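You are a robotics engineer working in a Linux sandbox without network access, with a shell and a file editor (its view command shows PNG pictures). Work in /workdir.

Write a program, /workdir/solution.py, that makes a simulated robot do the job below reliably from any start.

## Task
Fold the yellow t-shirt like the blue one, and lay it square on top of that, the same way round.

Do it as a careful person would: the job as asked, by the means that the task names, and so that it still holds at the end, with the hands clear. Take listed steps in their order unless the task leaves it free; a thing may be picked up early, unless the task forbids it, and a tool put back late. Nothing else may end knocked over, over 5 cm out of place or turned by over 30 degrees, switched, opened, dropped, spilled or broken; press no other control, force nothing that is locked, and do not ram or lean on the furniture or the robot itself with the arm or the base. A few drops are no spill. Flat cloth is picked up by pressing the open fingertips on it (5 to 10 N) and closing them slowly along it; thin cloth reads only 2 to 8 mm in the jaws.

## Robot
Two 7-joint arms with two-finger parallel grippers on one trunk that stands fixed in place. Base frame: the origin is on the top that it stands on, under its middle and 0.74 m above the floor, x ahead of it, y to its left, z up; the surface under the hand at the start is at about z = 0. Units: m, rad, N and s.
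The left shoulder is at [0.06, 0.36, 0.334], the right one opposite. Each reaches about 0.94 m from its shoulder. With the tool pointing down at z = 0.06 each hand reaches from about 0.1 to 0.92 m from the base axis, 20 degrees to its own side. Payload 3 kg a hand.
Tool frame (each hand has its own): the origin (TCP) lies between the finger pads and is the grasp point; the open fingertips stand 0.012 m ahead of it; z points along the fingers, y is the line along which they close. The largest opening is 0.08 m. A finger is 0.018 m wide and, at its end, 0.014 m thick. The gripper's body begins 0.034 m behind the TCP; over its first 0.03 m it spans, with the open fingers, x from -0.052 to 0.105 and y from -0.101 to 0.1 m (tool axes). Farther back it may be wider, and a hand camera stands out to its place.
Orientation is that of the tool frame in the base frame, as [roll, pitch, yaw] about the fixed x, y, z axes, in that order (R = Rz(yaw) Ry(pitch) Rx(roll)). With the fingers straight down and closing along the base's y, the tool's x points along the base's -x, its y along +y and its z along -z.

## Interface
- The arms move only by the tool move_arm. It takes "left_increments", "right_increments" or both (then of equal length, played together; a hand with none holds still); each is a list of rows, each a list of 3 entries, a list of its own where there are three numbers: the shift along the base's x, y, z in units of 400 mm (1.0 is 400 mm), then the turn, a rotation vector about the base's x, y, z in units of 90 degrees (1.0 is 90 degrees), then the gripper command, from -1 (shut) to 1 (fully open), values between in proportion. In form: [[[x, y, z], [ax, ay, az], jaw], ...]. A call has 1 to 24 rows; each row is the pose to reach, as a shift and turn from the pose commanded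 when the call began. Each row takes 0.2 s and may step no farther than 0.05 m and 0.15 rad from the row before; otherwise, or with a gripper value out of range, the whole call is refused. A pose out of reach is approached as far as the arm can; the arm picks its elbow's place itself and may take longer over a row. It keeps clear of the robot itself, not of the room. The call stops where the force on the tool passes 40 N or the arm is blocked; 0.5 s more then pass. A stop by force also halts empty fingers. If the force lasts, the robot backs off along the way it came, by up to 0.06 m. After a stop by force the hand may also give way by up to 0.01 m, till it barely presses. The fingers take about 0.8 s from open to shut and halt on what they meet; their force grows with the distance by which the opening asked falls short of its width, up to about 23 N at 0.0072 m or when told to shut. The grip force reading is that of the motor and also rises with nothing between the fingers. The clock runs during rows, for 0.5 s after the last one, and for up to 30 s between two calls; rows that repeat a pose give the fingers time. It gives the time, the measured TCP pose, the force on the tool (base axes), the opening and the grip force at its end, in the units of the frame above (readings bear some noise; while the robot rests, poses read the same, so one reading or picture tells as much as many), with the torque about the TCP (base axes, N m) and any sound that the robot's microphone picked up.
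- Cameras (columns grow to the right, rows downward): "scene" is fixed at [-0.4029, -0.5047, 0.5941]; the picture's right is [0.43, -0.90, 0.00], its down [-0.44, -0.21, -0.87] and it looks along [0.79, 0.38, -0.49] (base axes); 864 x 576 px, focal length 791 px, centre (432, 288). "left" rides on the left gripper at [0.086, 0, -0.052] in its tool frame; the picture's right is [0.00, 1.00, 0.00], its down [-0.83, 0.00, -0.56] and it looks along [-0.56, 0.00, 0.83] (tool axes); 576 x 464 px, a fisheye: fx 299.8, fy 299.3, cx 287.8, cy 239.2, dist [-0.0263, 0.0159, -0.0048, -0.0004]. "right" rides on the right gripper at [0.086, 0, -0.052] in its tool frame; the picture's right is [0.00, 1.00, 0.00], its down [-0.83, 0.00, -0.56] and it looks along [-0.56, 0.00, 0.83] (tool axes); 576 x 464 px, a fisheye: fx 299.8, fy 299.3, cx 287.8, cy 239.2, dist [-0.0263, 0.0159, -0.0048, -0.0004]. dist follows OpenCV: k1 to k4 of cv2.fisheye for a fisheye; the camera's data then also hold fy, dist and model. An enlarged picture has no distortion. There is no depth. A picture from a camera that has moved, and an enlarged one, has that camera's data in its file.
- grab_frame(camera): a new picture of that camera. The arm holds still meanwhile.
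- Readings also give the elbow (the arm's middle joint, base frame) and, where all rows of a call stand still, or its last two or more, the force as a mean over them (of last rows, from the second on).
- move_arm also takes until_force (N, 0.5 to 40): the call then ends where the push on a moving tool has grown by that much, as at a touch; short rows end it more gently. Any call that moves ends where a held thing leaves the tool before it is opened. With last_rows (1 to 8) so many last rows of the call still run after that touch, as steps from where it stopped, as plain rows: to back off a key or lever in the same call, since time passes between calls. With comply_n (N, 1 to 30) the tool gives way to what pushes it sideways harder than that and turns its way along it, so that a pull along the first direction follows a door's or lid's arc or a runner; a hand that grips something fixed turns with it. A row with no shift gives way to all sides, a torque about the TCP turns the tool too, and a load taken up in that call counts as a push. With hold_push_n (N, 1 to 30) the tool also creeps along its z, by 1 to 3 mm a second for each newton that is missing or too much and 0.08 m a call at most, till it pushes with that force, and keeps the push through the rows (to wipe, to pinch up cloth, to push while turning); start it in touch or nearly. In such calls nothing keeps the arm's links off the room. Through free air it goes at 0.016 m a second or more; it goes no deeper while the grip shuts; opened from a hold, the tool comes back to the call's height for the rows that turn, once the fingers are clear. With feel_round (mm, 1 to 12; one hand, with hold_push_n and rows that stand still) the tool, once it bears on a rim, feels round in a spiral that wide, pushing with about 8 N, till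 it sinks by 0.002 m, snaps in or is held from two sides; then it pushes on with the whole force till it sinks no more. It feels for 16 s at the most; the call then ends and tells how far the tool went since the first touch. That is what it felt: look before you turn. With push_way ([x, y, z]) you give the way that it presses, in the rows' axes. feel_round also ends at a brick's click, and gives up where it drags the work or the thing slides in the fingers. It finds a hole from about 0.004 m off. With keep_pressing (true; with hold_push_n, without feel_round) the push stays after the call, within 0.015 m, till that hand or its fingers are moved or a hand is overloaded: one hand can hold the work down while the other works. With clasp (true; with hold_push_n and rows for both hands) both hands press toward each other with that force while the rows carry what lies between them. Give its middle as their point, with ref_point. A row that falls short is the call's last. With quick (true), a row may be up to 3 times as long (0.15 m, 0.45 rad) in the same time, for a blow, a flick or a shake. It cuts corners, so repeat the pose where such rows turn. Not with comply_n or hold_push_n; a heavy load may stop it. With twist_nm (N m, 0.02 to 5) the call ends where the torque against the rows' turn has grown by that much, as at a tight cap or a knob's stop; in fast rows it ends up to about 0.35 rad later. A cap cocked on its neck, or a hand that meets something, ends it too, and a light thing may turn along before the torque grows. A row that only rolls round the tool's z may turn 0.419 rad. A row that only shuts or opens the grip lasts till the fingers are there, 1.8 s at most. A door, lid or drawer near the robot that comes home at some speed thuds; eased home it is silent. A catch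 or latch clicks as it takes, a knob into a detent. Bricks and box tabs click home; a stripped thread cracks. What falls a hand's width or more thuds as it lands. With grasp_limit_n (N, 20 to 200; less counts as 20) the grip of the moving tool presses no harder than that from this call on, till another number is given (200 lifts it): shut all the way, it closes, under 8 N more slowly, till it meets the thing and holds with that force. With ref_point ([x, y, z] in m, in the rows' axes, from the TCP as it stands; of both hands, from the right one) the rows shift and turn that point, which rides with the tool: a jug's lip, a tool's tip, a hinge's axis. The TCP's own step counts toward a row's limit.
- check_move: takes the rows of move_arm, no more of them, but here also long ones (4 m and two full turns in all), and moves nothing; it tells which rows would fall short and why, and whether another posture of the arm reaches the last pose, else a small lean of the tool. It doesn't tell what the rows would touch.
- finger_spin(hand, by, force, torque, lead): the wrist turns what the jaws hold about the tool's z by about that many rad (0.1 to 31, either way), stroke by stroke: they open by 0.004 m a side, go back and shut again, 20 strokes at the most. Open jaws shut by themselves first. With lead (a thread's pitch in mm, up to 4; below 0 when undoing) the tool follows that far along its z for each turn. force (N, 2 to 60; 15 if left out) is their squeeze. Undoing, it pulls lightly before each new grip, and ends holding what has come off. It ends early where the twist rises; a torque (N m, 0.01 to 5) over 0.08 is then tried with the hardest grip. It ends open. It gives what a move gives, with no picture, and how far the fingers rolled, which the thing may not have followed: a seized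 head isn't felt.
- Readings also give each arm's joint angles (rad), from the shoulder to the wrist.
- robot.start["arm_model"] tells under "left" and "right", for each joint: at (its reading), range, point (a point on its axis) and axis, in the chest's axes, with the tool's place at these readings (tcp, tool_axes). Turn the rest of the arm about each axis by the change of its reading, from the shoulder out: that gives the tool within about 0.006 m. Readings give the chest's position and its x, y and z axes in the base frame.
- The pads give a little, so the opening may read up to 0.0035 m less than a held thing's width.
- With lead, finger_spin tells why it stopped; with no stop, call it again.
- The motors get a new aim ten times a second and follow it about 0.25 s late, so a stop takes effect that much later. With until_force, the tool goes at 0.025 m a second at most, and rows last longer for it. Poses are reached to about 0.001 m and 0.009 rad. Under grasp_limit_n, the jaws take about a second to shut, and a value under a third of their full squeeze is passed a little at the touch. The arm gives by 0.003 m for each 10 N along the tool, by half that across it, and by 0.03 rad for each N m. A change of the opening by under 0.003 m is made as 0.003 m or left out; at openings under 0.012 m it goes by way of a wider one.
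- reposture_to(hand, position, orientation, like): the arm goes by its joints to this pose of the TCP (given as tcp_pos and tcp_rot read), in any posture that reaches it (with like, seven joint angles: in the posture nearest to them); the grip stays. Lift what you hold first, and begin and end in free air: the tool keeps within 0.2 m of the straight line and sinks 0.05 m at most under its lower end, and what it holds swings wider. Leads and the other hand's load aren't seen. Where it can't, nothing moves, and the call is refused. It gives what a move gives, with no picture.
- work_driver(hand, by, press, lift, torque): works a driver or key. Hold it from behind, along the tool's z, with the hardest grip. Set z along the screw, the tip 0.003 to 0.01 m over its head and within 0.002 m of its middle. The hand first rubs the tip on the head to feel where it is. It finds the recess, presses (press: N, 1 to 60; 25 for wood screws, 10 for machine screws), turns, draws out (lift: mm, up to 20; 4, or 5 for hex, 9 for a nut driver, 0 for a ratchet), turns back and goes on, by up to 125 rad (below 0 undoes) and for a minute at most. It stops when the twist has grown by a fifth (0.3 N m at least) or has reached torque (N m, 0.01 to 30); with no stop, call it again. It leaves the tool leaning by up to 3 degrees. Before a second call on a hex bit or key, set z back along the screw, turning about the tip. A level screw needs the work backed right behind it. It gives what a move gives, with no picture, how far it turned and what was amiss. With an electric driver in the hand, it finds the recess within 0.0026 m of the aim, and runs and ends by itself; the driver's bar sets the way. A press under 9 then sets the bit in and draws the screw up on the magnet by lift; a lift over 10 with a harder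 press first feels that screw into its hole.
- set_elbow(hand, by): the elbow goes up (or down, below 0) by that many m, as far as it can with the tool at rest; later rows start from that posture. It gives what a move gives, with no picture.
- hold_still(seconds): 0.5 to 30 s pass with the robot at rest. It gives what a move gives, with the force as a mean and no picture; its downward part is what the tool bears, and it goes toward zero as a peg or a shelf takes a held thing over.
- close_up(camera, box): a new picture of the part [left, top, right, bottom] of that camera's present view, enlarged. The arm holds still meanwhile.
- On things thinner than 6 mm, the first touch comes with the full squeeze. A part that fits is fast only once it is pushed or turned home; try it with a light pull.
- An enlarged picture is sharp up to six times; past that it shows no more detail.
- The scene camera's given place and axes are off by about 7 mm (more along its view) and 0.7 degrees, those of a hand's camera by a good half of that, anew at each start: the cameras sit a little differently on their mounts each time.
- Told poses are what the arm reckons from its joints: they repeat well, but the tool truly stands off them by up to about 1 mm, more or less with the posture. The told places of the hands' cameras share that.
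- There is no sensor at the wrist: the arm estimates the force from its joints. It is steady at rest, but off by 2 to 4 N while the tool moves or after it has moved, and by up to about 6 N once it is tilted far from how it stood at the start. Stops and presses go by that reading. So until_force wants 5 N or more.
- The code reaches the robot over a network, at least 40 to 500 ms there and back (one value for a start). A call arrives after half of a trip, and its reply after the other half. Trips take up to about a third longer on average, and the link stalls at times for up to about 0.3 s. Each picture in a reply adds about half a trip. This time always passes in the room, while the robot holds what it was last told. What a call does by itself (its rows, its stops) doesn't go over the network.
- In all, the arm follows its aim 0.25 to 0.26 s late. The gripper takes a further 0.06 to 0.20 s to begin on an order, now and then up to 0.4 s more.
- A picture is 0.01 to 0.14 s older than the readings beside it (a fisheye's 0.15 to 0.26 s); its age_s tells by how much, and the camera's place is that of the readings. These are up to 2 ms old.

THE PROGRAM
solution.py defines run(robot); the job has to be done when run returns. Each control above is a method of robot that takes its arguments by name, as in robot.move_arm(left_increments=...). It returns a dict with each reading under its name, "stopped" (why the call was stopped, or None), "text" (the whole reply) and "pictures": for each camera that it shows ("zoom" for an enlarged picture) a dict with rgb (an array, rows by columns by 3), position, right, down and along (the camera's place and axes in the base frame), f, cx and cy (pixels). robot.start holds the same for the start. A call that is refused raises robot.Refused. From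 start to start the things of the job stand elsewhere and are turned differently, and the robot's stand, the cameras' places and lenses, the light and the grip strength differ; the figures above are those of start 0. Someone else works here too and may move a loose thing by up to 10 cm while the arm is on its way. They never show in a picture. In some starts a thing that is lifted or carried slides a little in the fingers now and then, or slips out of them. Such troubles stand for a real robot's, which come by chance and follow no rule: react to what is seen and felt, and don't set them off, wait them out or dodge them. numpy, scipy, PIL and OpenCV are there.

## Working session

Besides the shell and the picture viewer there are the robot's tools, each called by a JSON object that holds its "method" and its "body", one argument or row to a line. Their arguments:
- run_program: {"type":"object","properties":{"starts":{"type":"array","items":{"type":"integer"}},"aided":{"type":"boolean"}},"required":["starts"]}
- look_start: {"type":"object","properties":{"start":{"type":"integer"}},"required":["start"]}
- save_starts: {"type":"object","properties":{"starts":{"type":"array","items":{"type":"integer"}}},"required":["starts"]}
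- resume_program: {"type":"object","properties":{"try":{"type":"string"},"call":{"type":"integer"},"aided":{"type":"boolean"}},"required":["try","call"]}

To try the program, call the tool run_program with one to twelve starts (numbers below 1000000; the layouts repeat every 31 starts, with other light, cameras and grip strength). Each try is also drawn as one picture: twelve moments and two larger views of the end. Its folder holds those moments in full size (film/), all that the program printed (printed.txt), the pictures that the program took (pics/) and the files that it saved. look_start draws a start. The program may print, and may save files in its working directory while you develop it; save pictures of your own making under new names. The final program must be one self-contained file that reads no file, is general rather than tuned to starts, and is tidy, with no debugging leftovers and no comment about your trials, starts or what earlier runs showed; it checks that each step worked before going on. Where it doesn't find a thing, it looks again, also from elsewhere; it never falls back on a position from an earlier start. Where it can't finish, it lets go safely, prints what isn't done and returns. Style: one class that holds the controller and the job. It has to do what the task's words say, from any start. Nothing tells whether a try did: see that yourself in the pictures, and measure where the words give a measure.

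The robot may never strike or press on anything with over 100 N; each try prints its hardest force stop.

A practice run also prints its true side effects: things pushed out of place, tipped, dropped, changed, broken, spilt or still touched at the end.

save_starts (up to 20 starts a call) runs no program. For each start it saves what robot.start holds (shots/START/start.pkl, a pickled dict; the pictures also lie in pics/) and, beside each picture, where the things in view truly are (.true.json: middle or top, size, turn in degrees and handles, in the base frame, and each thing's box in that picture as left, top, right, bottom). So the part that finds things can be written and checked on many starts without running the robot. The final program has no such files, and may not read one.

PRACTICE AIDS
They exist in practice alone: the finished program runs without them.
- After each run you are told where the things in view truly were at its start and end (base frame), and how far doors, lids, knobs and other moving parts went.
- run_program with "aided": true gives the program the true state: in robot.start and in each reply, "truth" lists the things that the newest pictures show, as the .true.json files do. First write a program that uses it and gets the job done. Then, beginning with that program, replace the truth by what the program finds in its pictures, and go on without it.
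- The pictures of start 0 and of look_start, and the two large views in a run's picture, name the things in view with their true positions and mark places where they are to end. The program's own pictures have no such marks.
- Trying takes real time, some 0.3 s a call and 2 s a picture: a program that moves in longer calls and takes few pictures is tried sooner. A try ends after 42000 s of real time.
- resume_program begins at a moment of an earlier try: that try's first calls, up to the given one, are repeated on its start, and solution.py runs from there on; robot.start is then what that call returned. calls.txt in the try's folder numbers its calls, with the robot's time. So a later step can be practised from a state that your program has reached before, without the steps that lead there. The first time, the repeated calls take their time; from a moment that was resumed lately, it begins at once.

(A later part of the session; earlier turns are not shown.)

```bash
cd /workdir && cat src/40_job.py | tail -n +331; cat dev/e13.py dev/devbase.py dev/build.sh
```

```text
    # ----------------------------------------------------------------- stacking

    def inspect(self, level):
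        """The folded shirt's picture, patch and rectangle, having seen that it is neat and of the right size."""
        picture, mask = self.look(level + 0.01)
        box = self.fit_box(mask, self.collar)
        self.collar = box.heading
        over, fill = self.beyond(box, self.outline(mask)).max(), mask.sum() * CELL ** 2 / (box.length * box.width)
        self.trace("packet", box=np.hstack(box), over=over, fill=fill, lines=[self.rim_of(box), self.rim_of(self.pile)])
        if not (0.19 < box.length < 0.245 and 0.155 < box.width < 0.197 and over < 0.015 and fill > 0.96):
            raise Mess("the shirt is not folded neatly")
        return picture, mask, box

    def staging(self, half, hang, bite):
        """Spots where both hands lay the folded shirt's fold, each with the hand that lets go last and where the fold's
        middle is to come: right on the pile or, as that may be out of one hand's reach, beside it, to be drawn home.

        A shirt drawn by a corner swings in behind it, as a trailer does, and is pulled a little longer."""
        length, swing, miss = (g.ravel() for g in np.meshgrid(np.arange(0.16, 0.41, 0.02), np.linspace(-1.4, 1.4, 29),
                                                              np.linspace(-0.06, 0.06, 5)))
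        unswung = 2 * np.arctan(np.tan(swing / 2) * np.exp(-length / TRAILER))
        final, found = self.pile.heading + miss, []
        angle = final + swing - unswung
        ahead = (bite - hang) / 2 - 0.01
        sides = {h: SIDE[h] * half * np.sign(np.cos(self.pile.heading)) for h in HANDS}
        for lead in HANDS:
            ends = self.placed(self.pile.middle, final, (ahead + 0.002, 0.22 * sides[lead]))
            goals = self.placed(ends, final, (0, sides[lead]))
            corners = goals + length[:, None] * along(final - np.arctan2(sides[lead], hang / 2) - unswung).T
            middles = self.placed(corners, angle, (0, -sides[lead]))
            cost = 0.1 * length + 0.02 * swing ** 2 + 0.4 * np.abs(miss) + self.reach(lead, goals, 0.24)
            cost += (middles[:, 0] < ends[:, 0] - 0.01) | (self.beyond(self.pile, middles) < -0.01)
            for h in HANDS:
                low, high = (self.placed(middles, angle, (ahead, sides[h])) for ahead in (0, 1.2 * hang))
                cost += self.reach(h, low, 0.3) + self.reach(h, high, 0.0)
                cost += 2 * np.maximum(0, high[:, 0] - min(self.walls[1] - 0.05, self.table[0]))
            for best in np.argsort(cost)[[0, 40]]:
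                found.append((Spot(middles[best], angle[best], cost[best]), lead, Spot(ends[best], final[best], 0.0)))
        home = Spot(self.pile.middle + ahead * along(self.pile.heading), self.pile.heading, 0.0)
        direct = [(home, lead, home) for lead in sorted(HANDS, key=lambda h: -SIDE[h] * home.middle[1])]
        return direct[:2 * (abs(home.middle[1]) < 0.545)] + sorted(found, key=lambda option: option[0].cost)[:2]

    def carrying(self, grips, start, spot, lead, end, hang):
        """The hands' ways that lift the folded shirt by its fold, trail it down at a spot and draw it on to the pile.

        The fold's middle goes from start by that spot to the spot end, and the hands turn with it while the shirt hangs."""
        out, ahead = grips[lead].out, along(spot.heading)
        turn, rest = wrap(spot.heading - heading(out)), wrap(end.heading - spot.heading)
        level = PILE_TOP * (self.beyond(self.pile, spot.middle + 0.85 * hang * ahead) < 0)
        stations = [(*(spot.middle + outward * hang * ahead), PILE_TOP + 0.034 + up * (hang + level - PILE_TOP), turn, roll)
                    for outward, up, roll in ((1.2, 1.15, 0), (1.17, 0.96, 0), (0.79, 0.82, 0), (0.38, 0.5, -0.16),
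                                              (0.11, 0.14, -0.4), (0, 0, -0.4))]
        x, y, z = stations[0][:3]
        middle = np.array([(*start, 0.1, 0, 0), (*start, z, 0, 0),
                           (max(0.36, (start[0] + x) / 2), (start[1] + y) / 2, z + 0.01, 0.6 * turn, 0), *stations,
                           (*end.middle, stations[-1][2], turn + rest, -0.4)])
        ways = {}
        for h, grip in grips.items():
            way = middle.copy()
            way[:, :2] += (grip.place - start) @ left_of(out) * along(heading(out) + np.pi / 2 + way[:, 3]).T
            laid, home = way[-2:]
            if h == lead:
                halfway = laid + (home - laid) * [0.5, 0.5, 0, 0.7, 0]
                halfway[2] += 0.22 * np.linalg.norm(home[:2] - laid[:2])
                after = [laid, laid, halfway, home, home + [*(-0.05 * along(self.pile.heading)), 0.03, 0, 0]]
            else:
                away = laid + [0, 0.08 * SIDE[h], 0.16, 0, 0.4]
                away[:2] += unit(away[:2] - self.shoulder(h)) * max(0, 0.36 - np.linalg.norm(away[:2] - self.shoulder(h)))
                after = [laid + [*(-0.05 * ahead), 0.03, 0, 0]] + [away] * 4
            ways[h] = np.vstack([way[:-1], after])
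        return ways

    def stack(self):
        """Lift the folded shirt by its fold, with both hands, and lay it on the pile with its collar up."""
        self.survey()
        if self.beyond(self.pile, self.shirt_at) < 0:
            return
        self.pile = self.find_pile(self.close_look(self.pile.middle)) or self.pile
        _, mask, box = self.inspect(0.0)
        out, bite = -along(box.heading), 0.03 + 0.009 * self.failures
        pair, inner = self.end_grips(mask, out, bite, WITH_FLAP)
        start = box.middle + (inner - box.middle @ out) * out + [0.005, 0]
        hang = inner - np.percentile(MAP[mask] @ out, 0.1)
        grips = dict(zip(HANDS, pair[::int(np.sign(np.cos(self.pile.heading)))]))
        options = self.staging((pair[0].place - pair[1].place) @ left_of(out) / 2, hang, bite)
        self.trace("carry", hang=hang, gaps=np.array([g.gap for g in pair]), points=[g.place for g in pair],
                   options=[(np.round(np.r_[s.middle - e.middle, s.heading - e.heading, e.heading - self.pile.heading, s.cost], 2).tolist(), h) for s, h, e in options])
        route = self.take(*((grips, self.carrying(grips, start, *option, hang)) for option in options), easy=7.0, patience=8)
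        lead = min(HANDS, key=lambda h: route[h][-2, 2])
        self.trace("folding", lead=lead, drawn=route[lead][-2, :2] - route[lead][8, :2], pile=np.hstack(self.pile), end=np.array([route[h][8, 3:6] for h in HANDS]).ravel())
        ahead = along(self.pile.heading)
        for poses in route.values():
            poses[7:, :2] += 0.02 * (0.39 - tool_axes(poses[8, 3:6])[:2, 2] @ ahead) * ahead
        self.follow({h: poses[:4] for h, poses in route.items()}, 0.028)
        self.read(self.robot.hold_still(seconds=1.5))
        self.trace("film")
        if not all(self.holds(h) for h in HANDS):
            raise Mess("the folded shirt slipped from the fingers")
        self.shirt_at, self.collar = self.pile.middle, self.pile.heading
        self.follow({h: poses[4:9] for h, poses in route.items()}, 0.02)
        self.put({OTHER[lead]: route[OTHER[lead]][8:10]})
        self.follow({h: poses[10:11] for h, poses in route.items()})
        self.trace("film")
        self.put({h: poses[11:] for h, poses in route.items()}, 0.02)

    def off_edges(self, mask):
        """How far the shirt would have to shift to lie on the pile's middle, and the most by which their edges differ."""
        box = self.bounds(mask, self.pile.heading)
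        shift = self.pile.middle - box.middle
        return shift, np.max(np.abs(shift @ axes_of(box.heading)) + np.abs(np.subtract(box[2:], self.pile[2:])) / 2)

    def square_up(self):
        """Draw the shirt on by its fold, if that has stopped short of the pile's end."""
        for _ in range(2):
            _, mask = self.look(PILE_TOP + 0.005)
            shift, miss = self.off_edges(mask)
            middle, turn = self.pile.middle - shift, wrap(self.pile.heading - self.fit_box(mask, self.collar).heading)
            self.trace("square", miss=miss, shift=shift @ axes_of(self.pile.heading), turn=turn, lines=[self.rim_of(self.bounds(mask, self.pile.heading)), self.rim_of(self.pile)])
            out = -along(self.pile.heading - turn)
            if miss < 0.02 or not 0.008 < shift @ out < 0.06:
                return
            grip = Grip(self.end_of(MAP[mask], out).mean(0) - 0.01 * out, out, 0.044, PILE_TOP + 0.004, True, 0.16, 0.002)
            held = grip.place - 0.022 * out
            home = self.pile.middle + axes_of(turn) @ (held - middle) + 0.005 * out
            way = self.and_off([(*(held + share * (home - held)), PILE_TOP + 0.03, share * turn) for share in (0.1, 0.5, 1.0)])
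            self.trace("pull", points=[grip.place, home])
            self.put(self.take(*self.either_hand(grip, way)), 0.015)

    def check(self):
        """See that the shirt lies smooth and square on the blue one, with its collar showing in the middle."""
        picture, mask, box = self.inspect(PILE_TOP - 0.005)
        view, frame = self.top_view(picture, PILE_TOP), -axes_of(box.heading).T
        tips = box.middle + np.percentile((MAP[mask] - box.middle) @ frame[0], 0.1) * frame[0]
        front, offset = self.neckline(picture, tips - 0.016 * frame[0], frame, PILE_TOP + 0.014, (-1.25, 1.25), 20)
        shading = np.hypot(*np.gradient(cv2.GaussianBlur(self.tints(view)[2], (0, 0), 2)))
        rough = shading[ndimage.binary_erosion(mask, iterations=8) & ((MAP - tips) @ frame[0] > 0.075)].mean()
        blue = ndimage.binary_opening(self.blue(view), iterations=1) & (self.beyond(self.pile, MAP) < 0.05)
        bare = self.beyond(self.bounds(mask, self.pile.heading), MAP[blue]).max(initial=0)
        miss, turn = self.off_edges(mask)[1], wrap(box.heading - self.pile.heading)
        self.trace("check", front=front, offset=offset, bare=bare, rough=rough * 10, miss=miss, turn=turn, size=np.array(self.bounds(mask, box.heading)[2:]))
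        if front < 0.31 or abs(offset[1]) > 0.016:
            raise Mess("the collar does not show in the middle")
        if box.length < 0.205 or self.bounds(mask, box.heading).width > 0.21:
            raise Mess("the shirt is not of the blue one's size")
        if rough > 0.015:
            raise Mess("the shirt does not lie smooth")
        if bare > 0.017 or miss > 0.023 or abs(turn) > 0.17:
            raise Mess("the shirt does not lie square on the pile")

    # ------------------------------------------------------------------ the job

    def work(self):
        """Go through the steps; one that fails is tried again, and a shirt out of shape is begun anew."""
        steps = (self.shake_out, self.open_out, self.fold_side, self.fold_in_half, self.stack, self.square_up, self.check)
        done = 0
        while done < len(steps):
            try:
                steps[done]()
                done, self.failures = done + 1, 0
            except (Trouble, self.robot.Refused) as trouble:
                print(f"Step {steps[done].__name__} has failed: {trouble}.")
                self.trace("state", "TROUBLE", steps[done].__name__, trouble)
                self.let_go()
                self.failures += 1
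                if isinstance(trouble, Mess) or self.failures > 3:
                    if self.state["time"] > PATIENCE:
                        return self.give_up()
                    done = self.failures = 0
        print("Done: the yellow shirt lies folded on the blue one.")

    def give_up(self):
        """Raise the open hands clear of everything, and say what is left undone."""
        with suppress(Trouble, self.robot.Refused):
            self.park()
        print("Not done: the yellow shirt does not lie neatly folded on the blue one.")


class Enough(Exception):
    pass


class Timed(Dev):
    def take_lowest(self, hand):
        if self.state['time'] > 680:
            raise Enough
        return super().take_lowest(hand)

    def turn_over(self, *a):
        if self.state['time'] > 780:
            raise Enough
        return super().turn_over(*a)

    def shake_out(self):
        if self.state['time'] > 560:
            raise Enough
        super().shake_out()


def run(robot):
    x = Timed(robot)
    try:
        x.work()
    except Enough:
        x.trace('enough')
        x.let_go()


import os, time, pickle


class Dev(ShirtFolder):
    def __init__(self, robot):
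        self.t0 = time.time()
        self.S = int(os.getcwd().split('start')[-1].split('_')[0]) if 'start' in os.getcwd() else 0
        self.tee = None
        self.nshot = 0
        super().__init__(robot)
        for h in HANDS:
            if robot.start[h + '_width'] < 0.02:
                self.opening[h] = 0.0
        self.read(robot.start)

    def trace(self, *words, **things):
        np.set_printoptions(precision=3, suppress=True, linewidth=250)
        s = self.state
        view, pts, lines = things.pop('view', None), things.pop('points', ()), things.pop('lines', ())
        if view is not None:
            self.view = view
        if 'image' in things:
            self.nshot += 1
            cv2.imwrite(f'v{self.nshot:02d}_side.png', things.pop('image')[..., ::-1])
        if words[0] == 'look':
            self.photo(things.pop('hand'))
            return
        if words[0] == 'film':
            for c in HANDS + ('scene',):
                self.photo(c)
            words = ('state', 'film')
        if words[0] == 'check':
            for side in (1, -1):
                try:
                    self.photo(self.park(self.pile.middle + axes_of(self.pile.heading) @ [0, side * 0.3], 0.3))
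                except Trouble:
                    pass
        if words[0] == 'view':
            self.shot_y = self.shirt_at[1]
            return
        if words[0] in ('tip', 'hem'):
            self.shot_y = pts[0][1]
        if words[0] in ('stages', 'folding'):
            self.late = True
        if words[0] in ('spot', 'pile', 'floor', 'fits') and not getattr(self, 'verbose', False):
            return
        if view is not None or len(pts) or len(lines):
            self.shot(words[0], self.view, pts, lines)
        if words and words[0] in ('pinched', 'state', 'hanging'):
            words += tuple(f"{h[0]}:{self.pose[h][:6]} F{s[h+'_ft_force']} w={s[h+'_width']} q={np.round(s[h+'_joint angles'],1).tolist()}" for h in HANDS)
        with open('log.txt', 'a') as f:
            print(f"{s['time']:6.1f} {time.time()-self.t0:5.0f}", *words, *(f"{k}={np.round(v,3) if isinstance(v,(float,np.floating,np.ndarray)) else v}" for k, v in things.items()), file=f)

    def photo(self, hand):
        r = self.robot.grab_frame(camera=hand)
        self.state = dict(self.state, time=r.get('time', self.state['time']))
        for t in r.get('truth', []):
            if 'yellow' in t['name']:
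                self.tee = t
                if t.get('own_corners') == getattr(self, 'last_corners', None):
                    continue
                self.last_corners = t.get('own_corners')
                c = np.array(t['own_corners']); a, b = c[1] - c[0], np.array(t['neck']) - c[0]
                self.trace(f'<{hand}>', 'cross', round(a[0] * b[1] - a[1] * b[0], 3), t.get('own_corners'), 'neck', t.get('neck'), 'open', t.get('lies_open'), 'top', t['top_z'], 'rect', np.array(t['corners'])[:, :2].tolist() if t['top_z'] > 0.06 and 'corners' in t else '', {k: v for k, v in t.items() if k not in ('name', 'centre', 'corners', 'top_z', 'own_corners', 'lies_open', 'neck', 'box')} or '')
            elif 'folded' in t['name'] and getattr(self, 'late', False):
                self.trace('   ', t['name'], t['centre'], {k: v for k, v in t.items() if 'deg' in k or 'turn' in k or 'yaw' in k})
        return r['pictures'][hand]

    def send(self, rows, **options):
        r = super().send(rows, **options)
        if r['stopped']:
            self.trace('STOP', r['stopped'][:140])
        return r

    def ease(self, route, stiffness, rounds, scatter=False):
        r = super().ease(route, stiffness, rounds, scatter)
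        self.eases = getattr(self, 'eases', 0) + (rounds > 3)
        if r[2] > 0.008 and rounds > 3 and not scatter:
            ch = {h: np.vstack([self.pose[h], p]) for h, p in r[0].items()}
            n = len(next(iter(ch.values()))) - 1
            f = self.faults({h: self.spread(c, np.full(n, 8))[None] for h, c in ch.items()})[0].reshape(n, 8, -1).max(1)
            names = [h[0] + '.' + k for h in HANDS if h in ch for k in 'joint lag wall mast foot table self'.split()] + ['arms']
            self.trace('  faults', [(int(i), names[j], round(float(f[i, j]), 3)) for i, j in zip(*np.nonzero(f > 0.006))], {h: np.round(p[[0, -1], :6], 2).tolist() for h, p in r[0].items()})
        return r

    def shot(self, tag, view, pts=(), lines=()):
        im = np.ascontiguousarray(view[::-1, ::-1])
        px = lambda p: (int(round((MAP[0, -1, 1] - p[1]) / CELL)), int(round((MAP[-1, 0, 0] - p[0]) / CELL)))
        for x in np.arange(0.1, 0.71, 0.1):
            for y in np.arange(-0.9, 0.91, 0.1):
                cv2.circle(im, px((x, y)), 1 if abs(y) > .01 else 2, (255, 255, 255), -1)
        for i, p in enumerate(pts):
            cv2.circle(im, px(p), 3, [(255, 0, 0), (0, 255, 0), (0, 0, 255), (255, 0, 255), (0, 255, 255)][i % 5], -1)
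        for l in lines:
            cv2.polylines(im, [np.array([px(p) for p in l])], True, (0, 255, 255), 1)
        c = px((0, getattr(self, 'shot_y', -0.35)))[0]
        self.nshot += 1
        cv2.imwrite(f'v{self.nshot:02d}_{tag}.png', im[40:-10, max(c - 210, 0):c + 210, ::-1])
#!/bin/sh
# build.sh [experiment.py]: core for offline tests, and solution.py
cd /workdir; cat src/[0-9]*.py > tmp/core.py
[ -n "$1" ] && cat tmp/core.py dev/devbase.py "$1" > solution.py && python -m py_compile solution.py
true
```

```bash
cd /workdir && for d in runs/0[45]*_start*; do f=$d/log.txt; [ -f $f ] && grep -q " pull" $f && { echo $d; grep -E " (square|pull|check) |TROUBLE (check|square)" $f | cut -c1-170; }; done; echo; for d in runs/0[3-5]*_start*; do n=${d##*start}; n=${n%%_*}; m=$((n%31)); case $m in 0|10|11|12|20|28|6|13|14|19|26) f=$d/log.txt; [ -f $f ] && { s=$(grep -m1 " survey " $f | cut -c14-190); p=$(grep -m1 " packet " $f | cut -c14-70); echo "$m $s $p"; };; esac; done | sort -n | awk 'NF>3' | cut -c1-260
```

```text
runs/054_start108
 348.2  2553 square miss=0.028 shift=[-0.01  -0.012] turn=-0.008
 369.0  2693 square miss=0.03 shift=[-0.016 -0.014] turn=-0.097
 389.4  2863 state TROUBLE check the shirt is not folded neatly l:[0.36  0.209 0.52  0.002 0.353 0.004] F[0.2, -1.4, -0.8] w=0.0801 q=[0.7, -0.5, -0.2, 2.0, 0.1, 1.9, 0.5
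runs/054_start136
 464.3  3302 square miss=0.03 shift=[-0.021  0.011] turn=-0.072
 481.2  3449 square miss=0.026 shift=[0.003 0.01 ] turn=0.109
 481.2  3450 state TROUBLE check the shirt is not folded neatly l:[ 0.38   0.312  0.52  -0.004  0.349  0.009] F[0.8, -1.9, -0.9] w=0.0801 q=[0.1, -0.5, 0.0, 2.0, 0.0, 1.9

0  packet box=[ 0.231 -0.579  0.216  0.213  0.179] over=0.01
0  packet box=[ 0.232 -0.582  0.199  0.212  0.178] over=0.01
0  packet box=[ 0.233 -0.585  0.168  0.214  0.181] over=0.00
0  packet box=[ 0.235 -0.588  0.144  0.216  0.187] over=0.00
0  packet box=[ 0.237 -0.589  0.118  0.216  0.187] over=0.00
0  packet box=[ 0.237 -0.59   0.102  0.216  0.188] over=0.01
0  packet box=[ 0.237 -0.59   0.103  0.214  0.189] over=0.01
0  packet box=[ 0.238 -0.59   0.088  0.214  0.19 ] over=0.01
0  packet box=[ 0.238 -0.594  0.072  0.212  0.192] over=0.01
0  packet box=[ 0.238 -0.599  0.055  0.213  0.189] over=0.01
0  packet box=[ 0.239 -0.591  0.067  0.213  0.191] over=0.01
0  packet box=[ 0.24  -0.584  0.1    0.214  0.187] over=0.01
0  packet box=[ 0.243 -0.587  0.091  0.212  0.189] over=0.01
0  packet box=[ 0.248 -0.6   -0.002  0.209  0.174] over=0.02
0  packet box=[ 0.25  -0.595  0.007  0.206  0.185] over=0.02
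0  packet box=[ 0.25  -0.596 -0.009  0.206  0.186] over=0.01
0 survey table=[ 0.652 -0.92   0.476] walls=[-0.2    0.652 -0.94   0.496] pile=[ 0.229 -0.597  0.08   0.207  0.169] shirt=[ 0.247 -0.144] packet box=[0.351 0.155 1.525 0.206 0.176] over=0.006 fil
0 survey table=[ 0.652 -0.928  0.476] walls=[-0.2    0.652 -0.948  0.496] pile=[ 0.223 -0.601  0.072  0.218  0.177] shirt=[ 0.244 -0.143] 
0 survey table=[ 0.652 -0.928  0.476] walls=[-0.2    0.652 -0.948  0.496] pile=[ 0.223 -0.601  0.072  0.218  0.177] shirt=[ 0.244 -0.143] 
0 survey table=[ 0.658 -0.908  0.478] walls=[-0.2    0.658 -0.928  0.498] pile=[ 0.235 -0.591  0.069  0.213  0.174] shirt=[ 0.255 -0.141] packet box=[ 0.355 -0.081 -1.638  0.203  0.18 ] over=0.01
0 survey table=[ 0.664 -0.926  0.476] walls=[-0.2    0.664 -0.946  0.496] pile=[ 0.234 -0.602  0.075  0.216  0.177] shirt=[ 0.252 -0.147] packet box=[0.357 0.075 1.562 0.206 0.181] over=0.01 fill
6 survey table=[ 0.652 -0.622  0.784] walls=[-0.2    0.652 -0.642  0.804] pile=[ 0.198 -0.141  0.607  0.217  0.186] shirt=[0.159 0.095] 
6 survey table=[ 0.654 -0.622  0.774] walls=[-0.2    0.654 -0.642  0.794] pile=[ 0.205 -0.145  0.611  0.212  0.18 ] shirt=[0.166 0.096] packet box=[0.346 0.13  1.56  0.195 0.181] over=0.006 fil
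6 survey table=[ 0.658 -0.618  0.78 ] walls=[-0.2    0.658 -0.638  0.8  ] pile=[ 0.209 -0.148  0.612  0.212  0.181] shirt=[0.17  0.093] 
6 survey table=[ 0.658 -0.618  0.78 ] walls=[-0.2    0.658 -0.638  0.8  ] pile=[ 0.209 -0.148  0.612  0.212  0.181] shirt=[0.17  0.093] 
6 survey table=[ 0.662 -0.618  0.78 ] walls=[-0.2    0.662 -0.638  0.8  ] pile=[ 0.207 -0.14   0.603  0.214  0.183] shirt=[0.173 0.099] packet box=[0.355 0.13  1.581 0.21  0.166] over=0.005 fil
6 survey table=[ 0.662 -0.62   0.772] walls=[-0.2    0.662 -0.64   0.792] pile=[ 0.202 -0.145  0.615  0.212  0.18 ] shirt=[0.172 0.088] 
10 survey table=[ 0.658 -0.928  0.476] walls=[-0.2    0.658 -0.948  0.496] pile=[ 0.149 -0.593  0.031  0.218  0.178] shirt=[ 0.216 -0.132] packet box=[0.353 0.083 1.67  0.207 0.166] over=0.007 fil
10 survey table=[ 0.658 -0.928  0.48 ] walls=[-0.2    0.658 -0.948  0.5  ] pile=[ 0.156 -0.593  0.033  0.216  0.177] shirt=[ 0.223 -0.137] 
10 survey table=[ 0.658 -0.928  0.48 ] walls=[-0.2    0.658 -0.948  0.5  ] pile=[ 0.156 -0.593  0.033  0.216  0.177] shirt=[ 0.223 -0.137] 
10 survey table=[ 0.666 -0.932  0.486] walls=[-0.2    0.666 -0.952  0.506] pile=[ 0.161 -0.596  0.027  0.217  0.179] shirt=[ 0.227 -0.138] 
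11 survey table=[ 0.662 -0.91   0.476] walls=[-0.2    0.662 -0.93   0.496] pile=[ 0.295 -0.455 -0.54   0.202  0.168] shirt=[ 0.138 -0.128] packet box=[0.376 0.157 1.553 0.202 0.187] over=0.006 fil
11 survey table=[ 0.662 -0.94   0.478] walls=[-0.2    0.662 -0.96   0.498] pile=[ 0.302 -0.469 -0.54   0.219  0.181] shirt=[ 0.141 -0.136] packet box=[ 0.356 -0.085 -1.563  0.204  0.186] over=0.01
11 survey table=[ 0.666 -0.926  0.48 ] walls=[-0.2    0.666 -0.946  0.5  ] pile=[ 0.309 -0.465 -0.542  0.215  0.176] shirt=[ 0.151 -0.136] packet box=[ 0.374 -0.087 -1.594  0.205  0.176] over=0.00
12 survey table=[ 0.652 -0.91   0.482] walls=[-0.2    0.652 -0.93   0.502] pile=[ 0.312 -0.503  0.552  0.203  0.167] shirt=[ 0.172 -0.151] packet box=[0.371 0.148 1.516 0.204 0.187] over=0.01 fill
12 survey table=[ 0.656 -0.91   0.488] walls=[-0.2    0.656 -0.93   0.508] pile=[ 0.318 -0.501  0.555  0.214  0.175] shirt=[ 0.178 -0.152] packet box=[0.352 0.094 1.676 0.21  0.174] over=0.009 fil
12 survey table=[ 0.656 -0.92   0.48 ] walls=[-0.2    0.656 -0.94   0.5  ] pile=[ 0.316 -0.506  0.548  0.214  0.175] shirt=[ 0.176 -0.152] 
12 survey table=[ 0.66  -0.924  0.484] walls=[-0.2    0.66  -0.944  0.504] pile=[ 0.318 -0.505  0.55   0.215  0.176] shirt=[ 0.178 -0.15 ] 
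12 survey table=[ 0.66  -0.924  0.484] walls=[-0.2    0.66  -0.944  0.504] pile=[ 0.318 -0.505  0.55   0.215  0.176] shirt=[ 0.178 -0.15 ] 
12 survey table=[ 0.662 -0.926  0.486] walls=[-0.2    0.662 -0.946  0.506] pile=[ 0.318 -0.507  0.552  0.215  0.176] shirt=[ 0.178 -0.15 ] packet box=[0.356 0.116 1.579 0.207 0.162] over=0.005 fil
13 survey table=[ 0.654 -0.716  0.674] walls=[-0.2    0.654 -0.736  0.694] pile=[ 0.295 -0.219 -0.126  0.215  0.179] shirt=[0.213 0.057] 
13 survey table=[ 0.656 -0.712  0.68 ] walls=[-0.2    0.656 -0.732  0.7  ] pile=[ 0.293 -0.215 -0.132  0.215  0.179] shirt=[0.214 0.063] packet box=[0.263 0.093 1.418 0.201 0.175] over=0.009 fil
13 survey table=[ 0.656 -0.718  0.682] walls=[-0.2    0.656 -0.738  0.702] pile=[ 0.294 -0.219 -0.142  0.216  0.18 ] shirt=[0.218 0.063] 
13 survey table=[ 0.658 -0.722  0.68 ] walls=[-0.2    0.658 -0.742  0.7  ] pile=[ 0.296 -0.219 -0.139  0.217  0.18 ] shirt=[0.214 0.058] 
14 survey table=[ 0.656 -0.62   0.774] walls=[-0.2    0.656 -0.64   0.794] pile=[ 0.276 -0.236  0.173  0.215  0.179] shirt=[0.188 0.103] 
14 survey table=[ 0.662 -0.616  0.788] walls=[-0.2    0.662 -0.636  0.808] pile=[ 0.277 -0.233  0.165  0.214  0.178] shirt=[0.191 0.107] 
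14 survey table=[ 0.662 -0.618  0.77 ] walls=[-0.2    0.662 -0.638  0.79 ] pile=[ 0.276 -0.241  0.171  0.203  0.169] shirt=[0.198 0.099] packet box=[0.367 0.14  1.589 0.204 0.193] over=0.009 fil
14 survey table=[ 0.662 -0.622  0.78 ] walls=[-0.2    0.662 -0.642  0.8  ] pile=[ 0.281 -0.239  0.162  0.214  0.179] shirt=[0.179 0.101] 
19 survey table=[ 0.602 -0.564  0.824] walls=[-0.2    0.602 -0.584  0.844] pile=[ 0.195 -0.146  0.458  0.215  0.182] shirt=[0.174 0.117] 
19 survey table=[ 0.606 -0.564  0.828] walls=[-0.2    0.606 -0.584  0.848] pile=[ 0.194 -0.148  0.454  0.215  0.181] shirt=[0.178 0.119] 
19 survey table=[ 0.606 -0.572  0.822] walls=[-0.2    0.606 -0.592  0.842] pile=[ 0.202 -0.157  0.455  0.214  0.181] shirt=[0.178 0.123] packet box=[0.286 0.129 1.672 0.206 0.159] over=0.004 fil
19 survey table=[ 0.612 -0.576  0.834] walls=[-0.2    0.612 -0.596  0.854] pile=[ 0.199 -0.16   0.455  0.204  0.171] shirt=[0.188 0.129] packet box=[0.35  0.142 1.679 0.209 0.177] over=0.008 fil
20 survey table=[ 0.658 -0.82   0.574] walls=[-0.2    0.658 -0.84   0.594] pile=[ 0.255 -0.5    0.312  0.217  0.178] shirt=[ 0.169 -0.058] 
20 survey table=[ 0.66  -0.812  0.588] walls=[-0.2    0.66  -0.832  0.608] pile=[ 0.261 -0.497  0.313  0.213  0.174] shirt=[ 0.176 -0.053] 
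26 survey table=[ 0.658 -0.726  0.672] walls=[-0.2    0.658 -0.746  0.692] pile=[ 0.311 -0.333  0.306  0.218  0.178] shirt=[0.205 0.04 ] packet box=[0.363 0.127 1.595 0.204 0.175] over=0.006 fil
28 survey table=[ 0.656 -0.918  0.47 ] walls=[-0.2    0.656 -0.938  0.49 ] pile=[ 0.278 -0.538 -0.23   0.207  0.172] shirt=[ 0.186 -0.136] 
28 survey table=[ 0.658 -0.918  0.474] walls=[-0.2    0.658 -0.938  0.494] pile=[ 0.287 -0.542 -0.24   0.219  0.181] shirt=[ 0.197 -0.144] packet box=[ 0.351 -0.077 -1.594  0.206  0.172] over=0.00
28 survey table=[ 0.66  -0.912  0.48 ] walls=[-0.2    0.66  -0.932  0.5  ] pile=[ 0.288 -0.539 -0.232  0.214  0.174] shirt=[ 0.194 -0.142] packet box=[ 0.342 -0.083 -1.597  0.204  0.189] over=0.01
```

```bash
cd /workdir && for d in runs/05[2-4]_start*; do f=$d/log.txt; [ -f $f ] && grep -q " check " $f && { echo $d; grep -E " check |rect \[|TROUBLE check" $f | sed -e 's/<.*rect/rect/' | cut -c1-190 | grep -B1 -A1 " check front" | grep -v '^--' | cut -c1-175; }; done | head -90; cat dev/dryall.sh; cat tmp/ed1.py
```

```text
runs/054_start101
runs/054_start108
runs/054_start111
 413.2  2911 rect [[0.458, 0.164], [0.436, 0.318], [0.238, 0.288], [0.277, 0.102]] 
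 416.4  2920 check front=0.51 offset=[-0.001  0.01 ] bare=0.0 rough=0.09300000220537186 miss=0.022 turn=0.04 size=[0.222 0.197]
runs/054_start112
runs/054_start114
 374.9  2975 rect [[0.326, 0.217], [0.128, 0.249], [0.124, 0.056], [0.308, 0.06]] 
 374.9  2985 check front=0.68 offset=[-0.004  0.015] bare=0.003 rough=0.11400000005960464 miss=0.017 turn=-0.019 size=[0.217 0.2  ]
 385.2  2985 state TROUBLE check the shirt is not of the blue one's size l:[ 0.36   0.399  0.3   -0.005  0.571 -0.002] F[-4.2, 1.4, 3.8] w=0.0799 q=[-0.0, -0.3, -0.1, 2.5, -0.
runs/054_start116
 397.9  2928 rect [[0.383, 0.196], [0.215, 0.293], [0.134, 0.133], [0.313, 0.055]] 
 400.3  2939 check front=0.893 offset=[0.002 0.001] bare=0.0 rough=0.09399999678134918 miss=0.014 turn=-0.008 size=[0.221 0.191]
runs/054_start121
runs/054_start136
runs/054_start97
 664.9  4670 rect [[0.415, 0.221], [0.362, 0.367], [0.184, 0.31], [0.249, 0.132]] 
 664.9  4678 check front=0.662 offset=[-0.001 -0.003] bare=0.009 rough=0.13099999725818634 miss=0.028 turn=-0.033 size=[0.217 0.201]
 672.5  4678 state TROUBLE check the shirt is not of the blue one's size l:[ 0.36   0.505  0.3   -0.     0.569  0.004] F[0.6, 0.0, 0.7] w=0.08 q=[0.0, -0.3, -0.4, 2.4, -0.3, 1
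runs/054_start98
 356.4  2663 rect [[0.425, 0.302], [0.214, 0.321], [0.209, 0.146], [0.405, 0.136]] 
 356.4  2672 check front=0.823 offset=[-0.001  0.002] bare=0.0 rough=0.08299999684095383 miss=0.022 turn=0.052 size=[0.228 0.2  ]
#!/bin/sh
# dryall.sh script STARTS...
cd /workdir; export OMP_NUM_THREADS=1 OPENBLAS_NUM_THREADS=1; s=$1; shift
echo ${@:-$(seq 0 30)} | tr ' ' '\n' | xargs -P 2 -n 1 python dev/$s.py 2>&1 | sort -n | grep -v '^ \?[0-9]*$'
import re
def sub(path, old, new):
    s = open(path).read()
    assert s.count(old) == 1, (path, old[:60], s.count(old))
    open(path, 'w').write(s.replace(old, new))
def between(path, start, end, new):
    s = open(path).read()
    i = s.index(start); j = s.index(end, i + 1) if end else len(s)
    open(path, 'w').write(s[:i] + new + s[j:])
```

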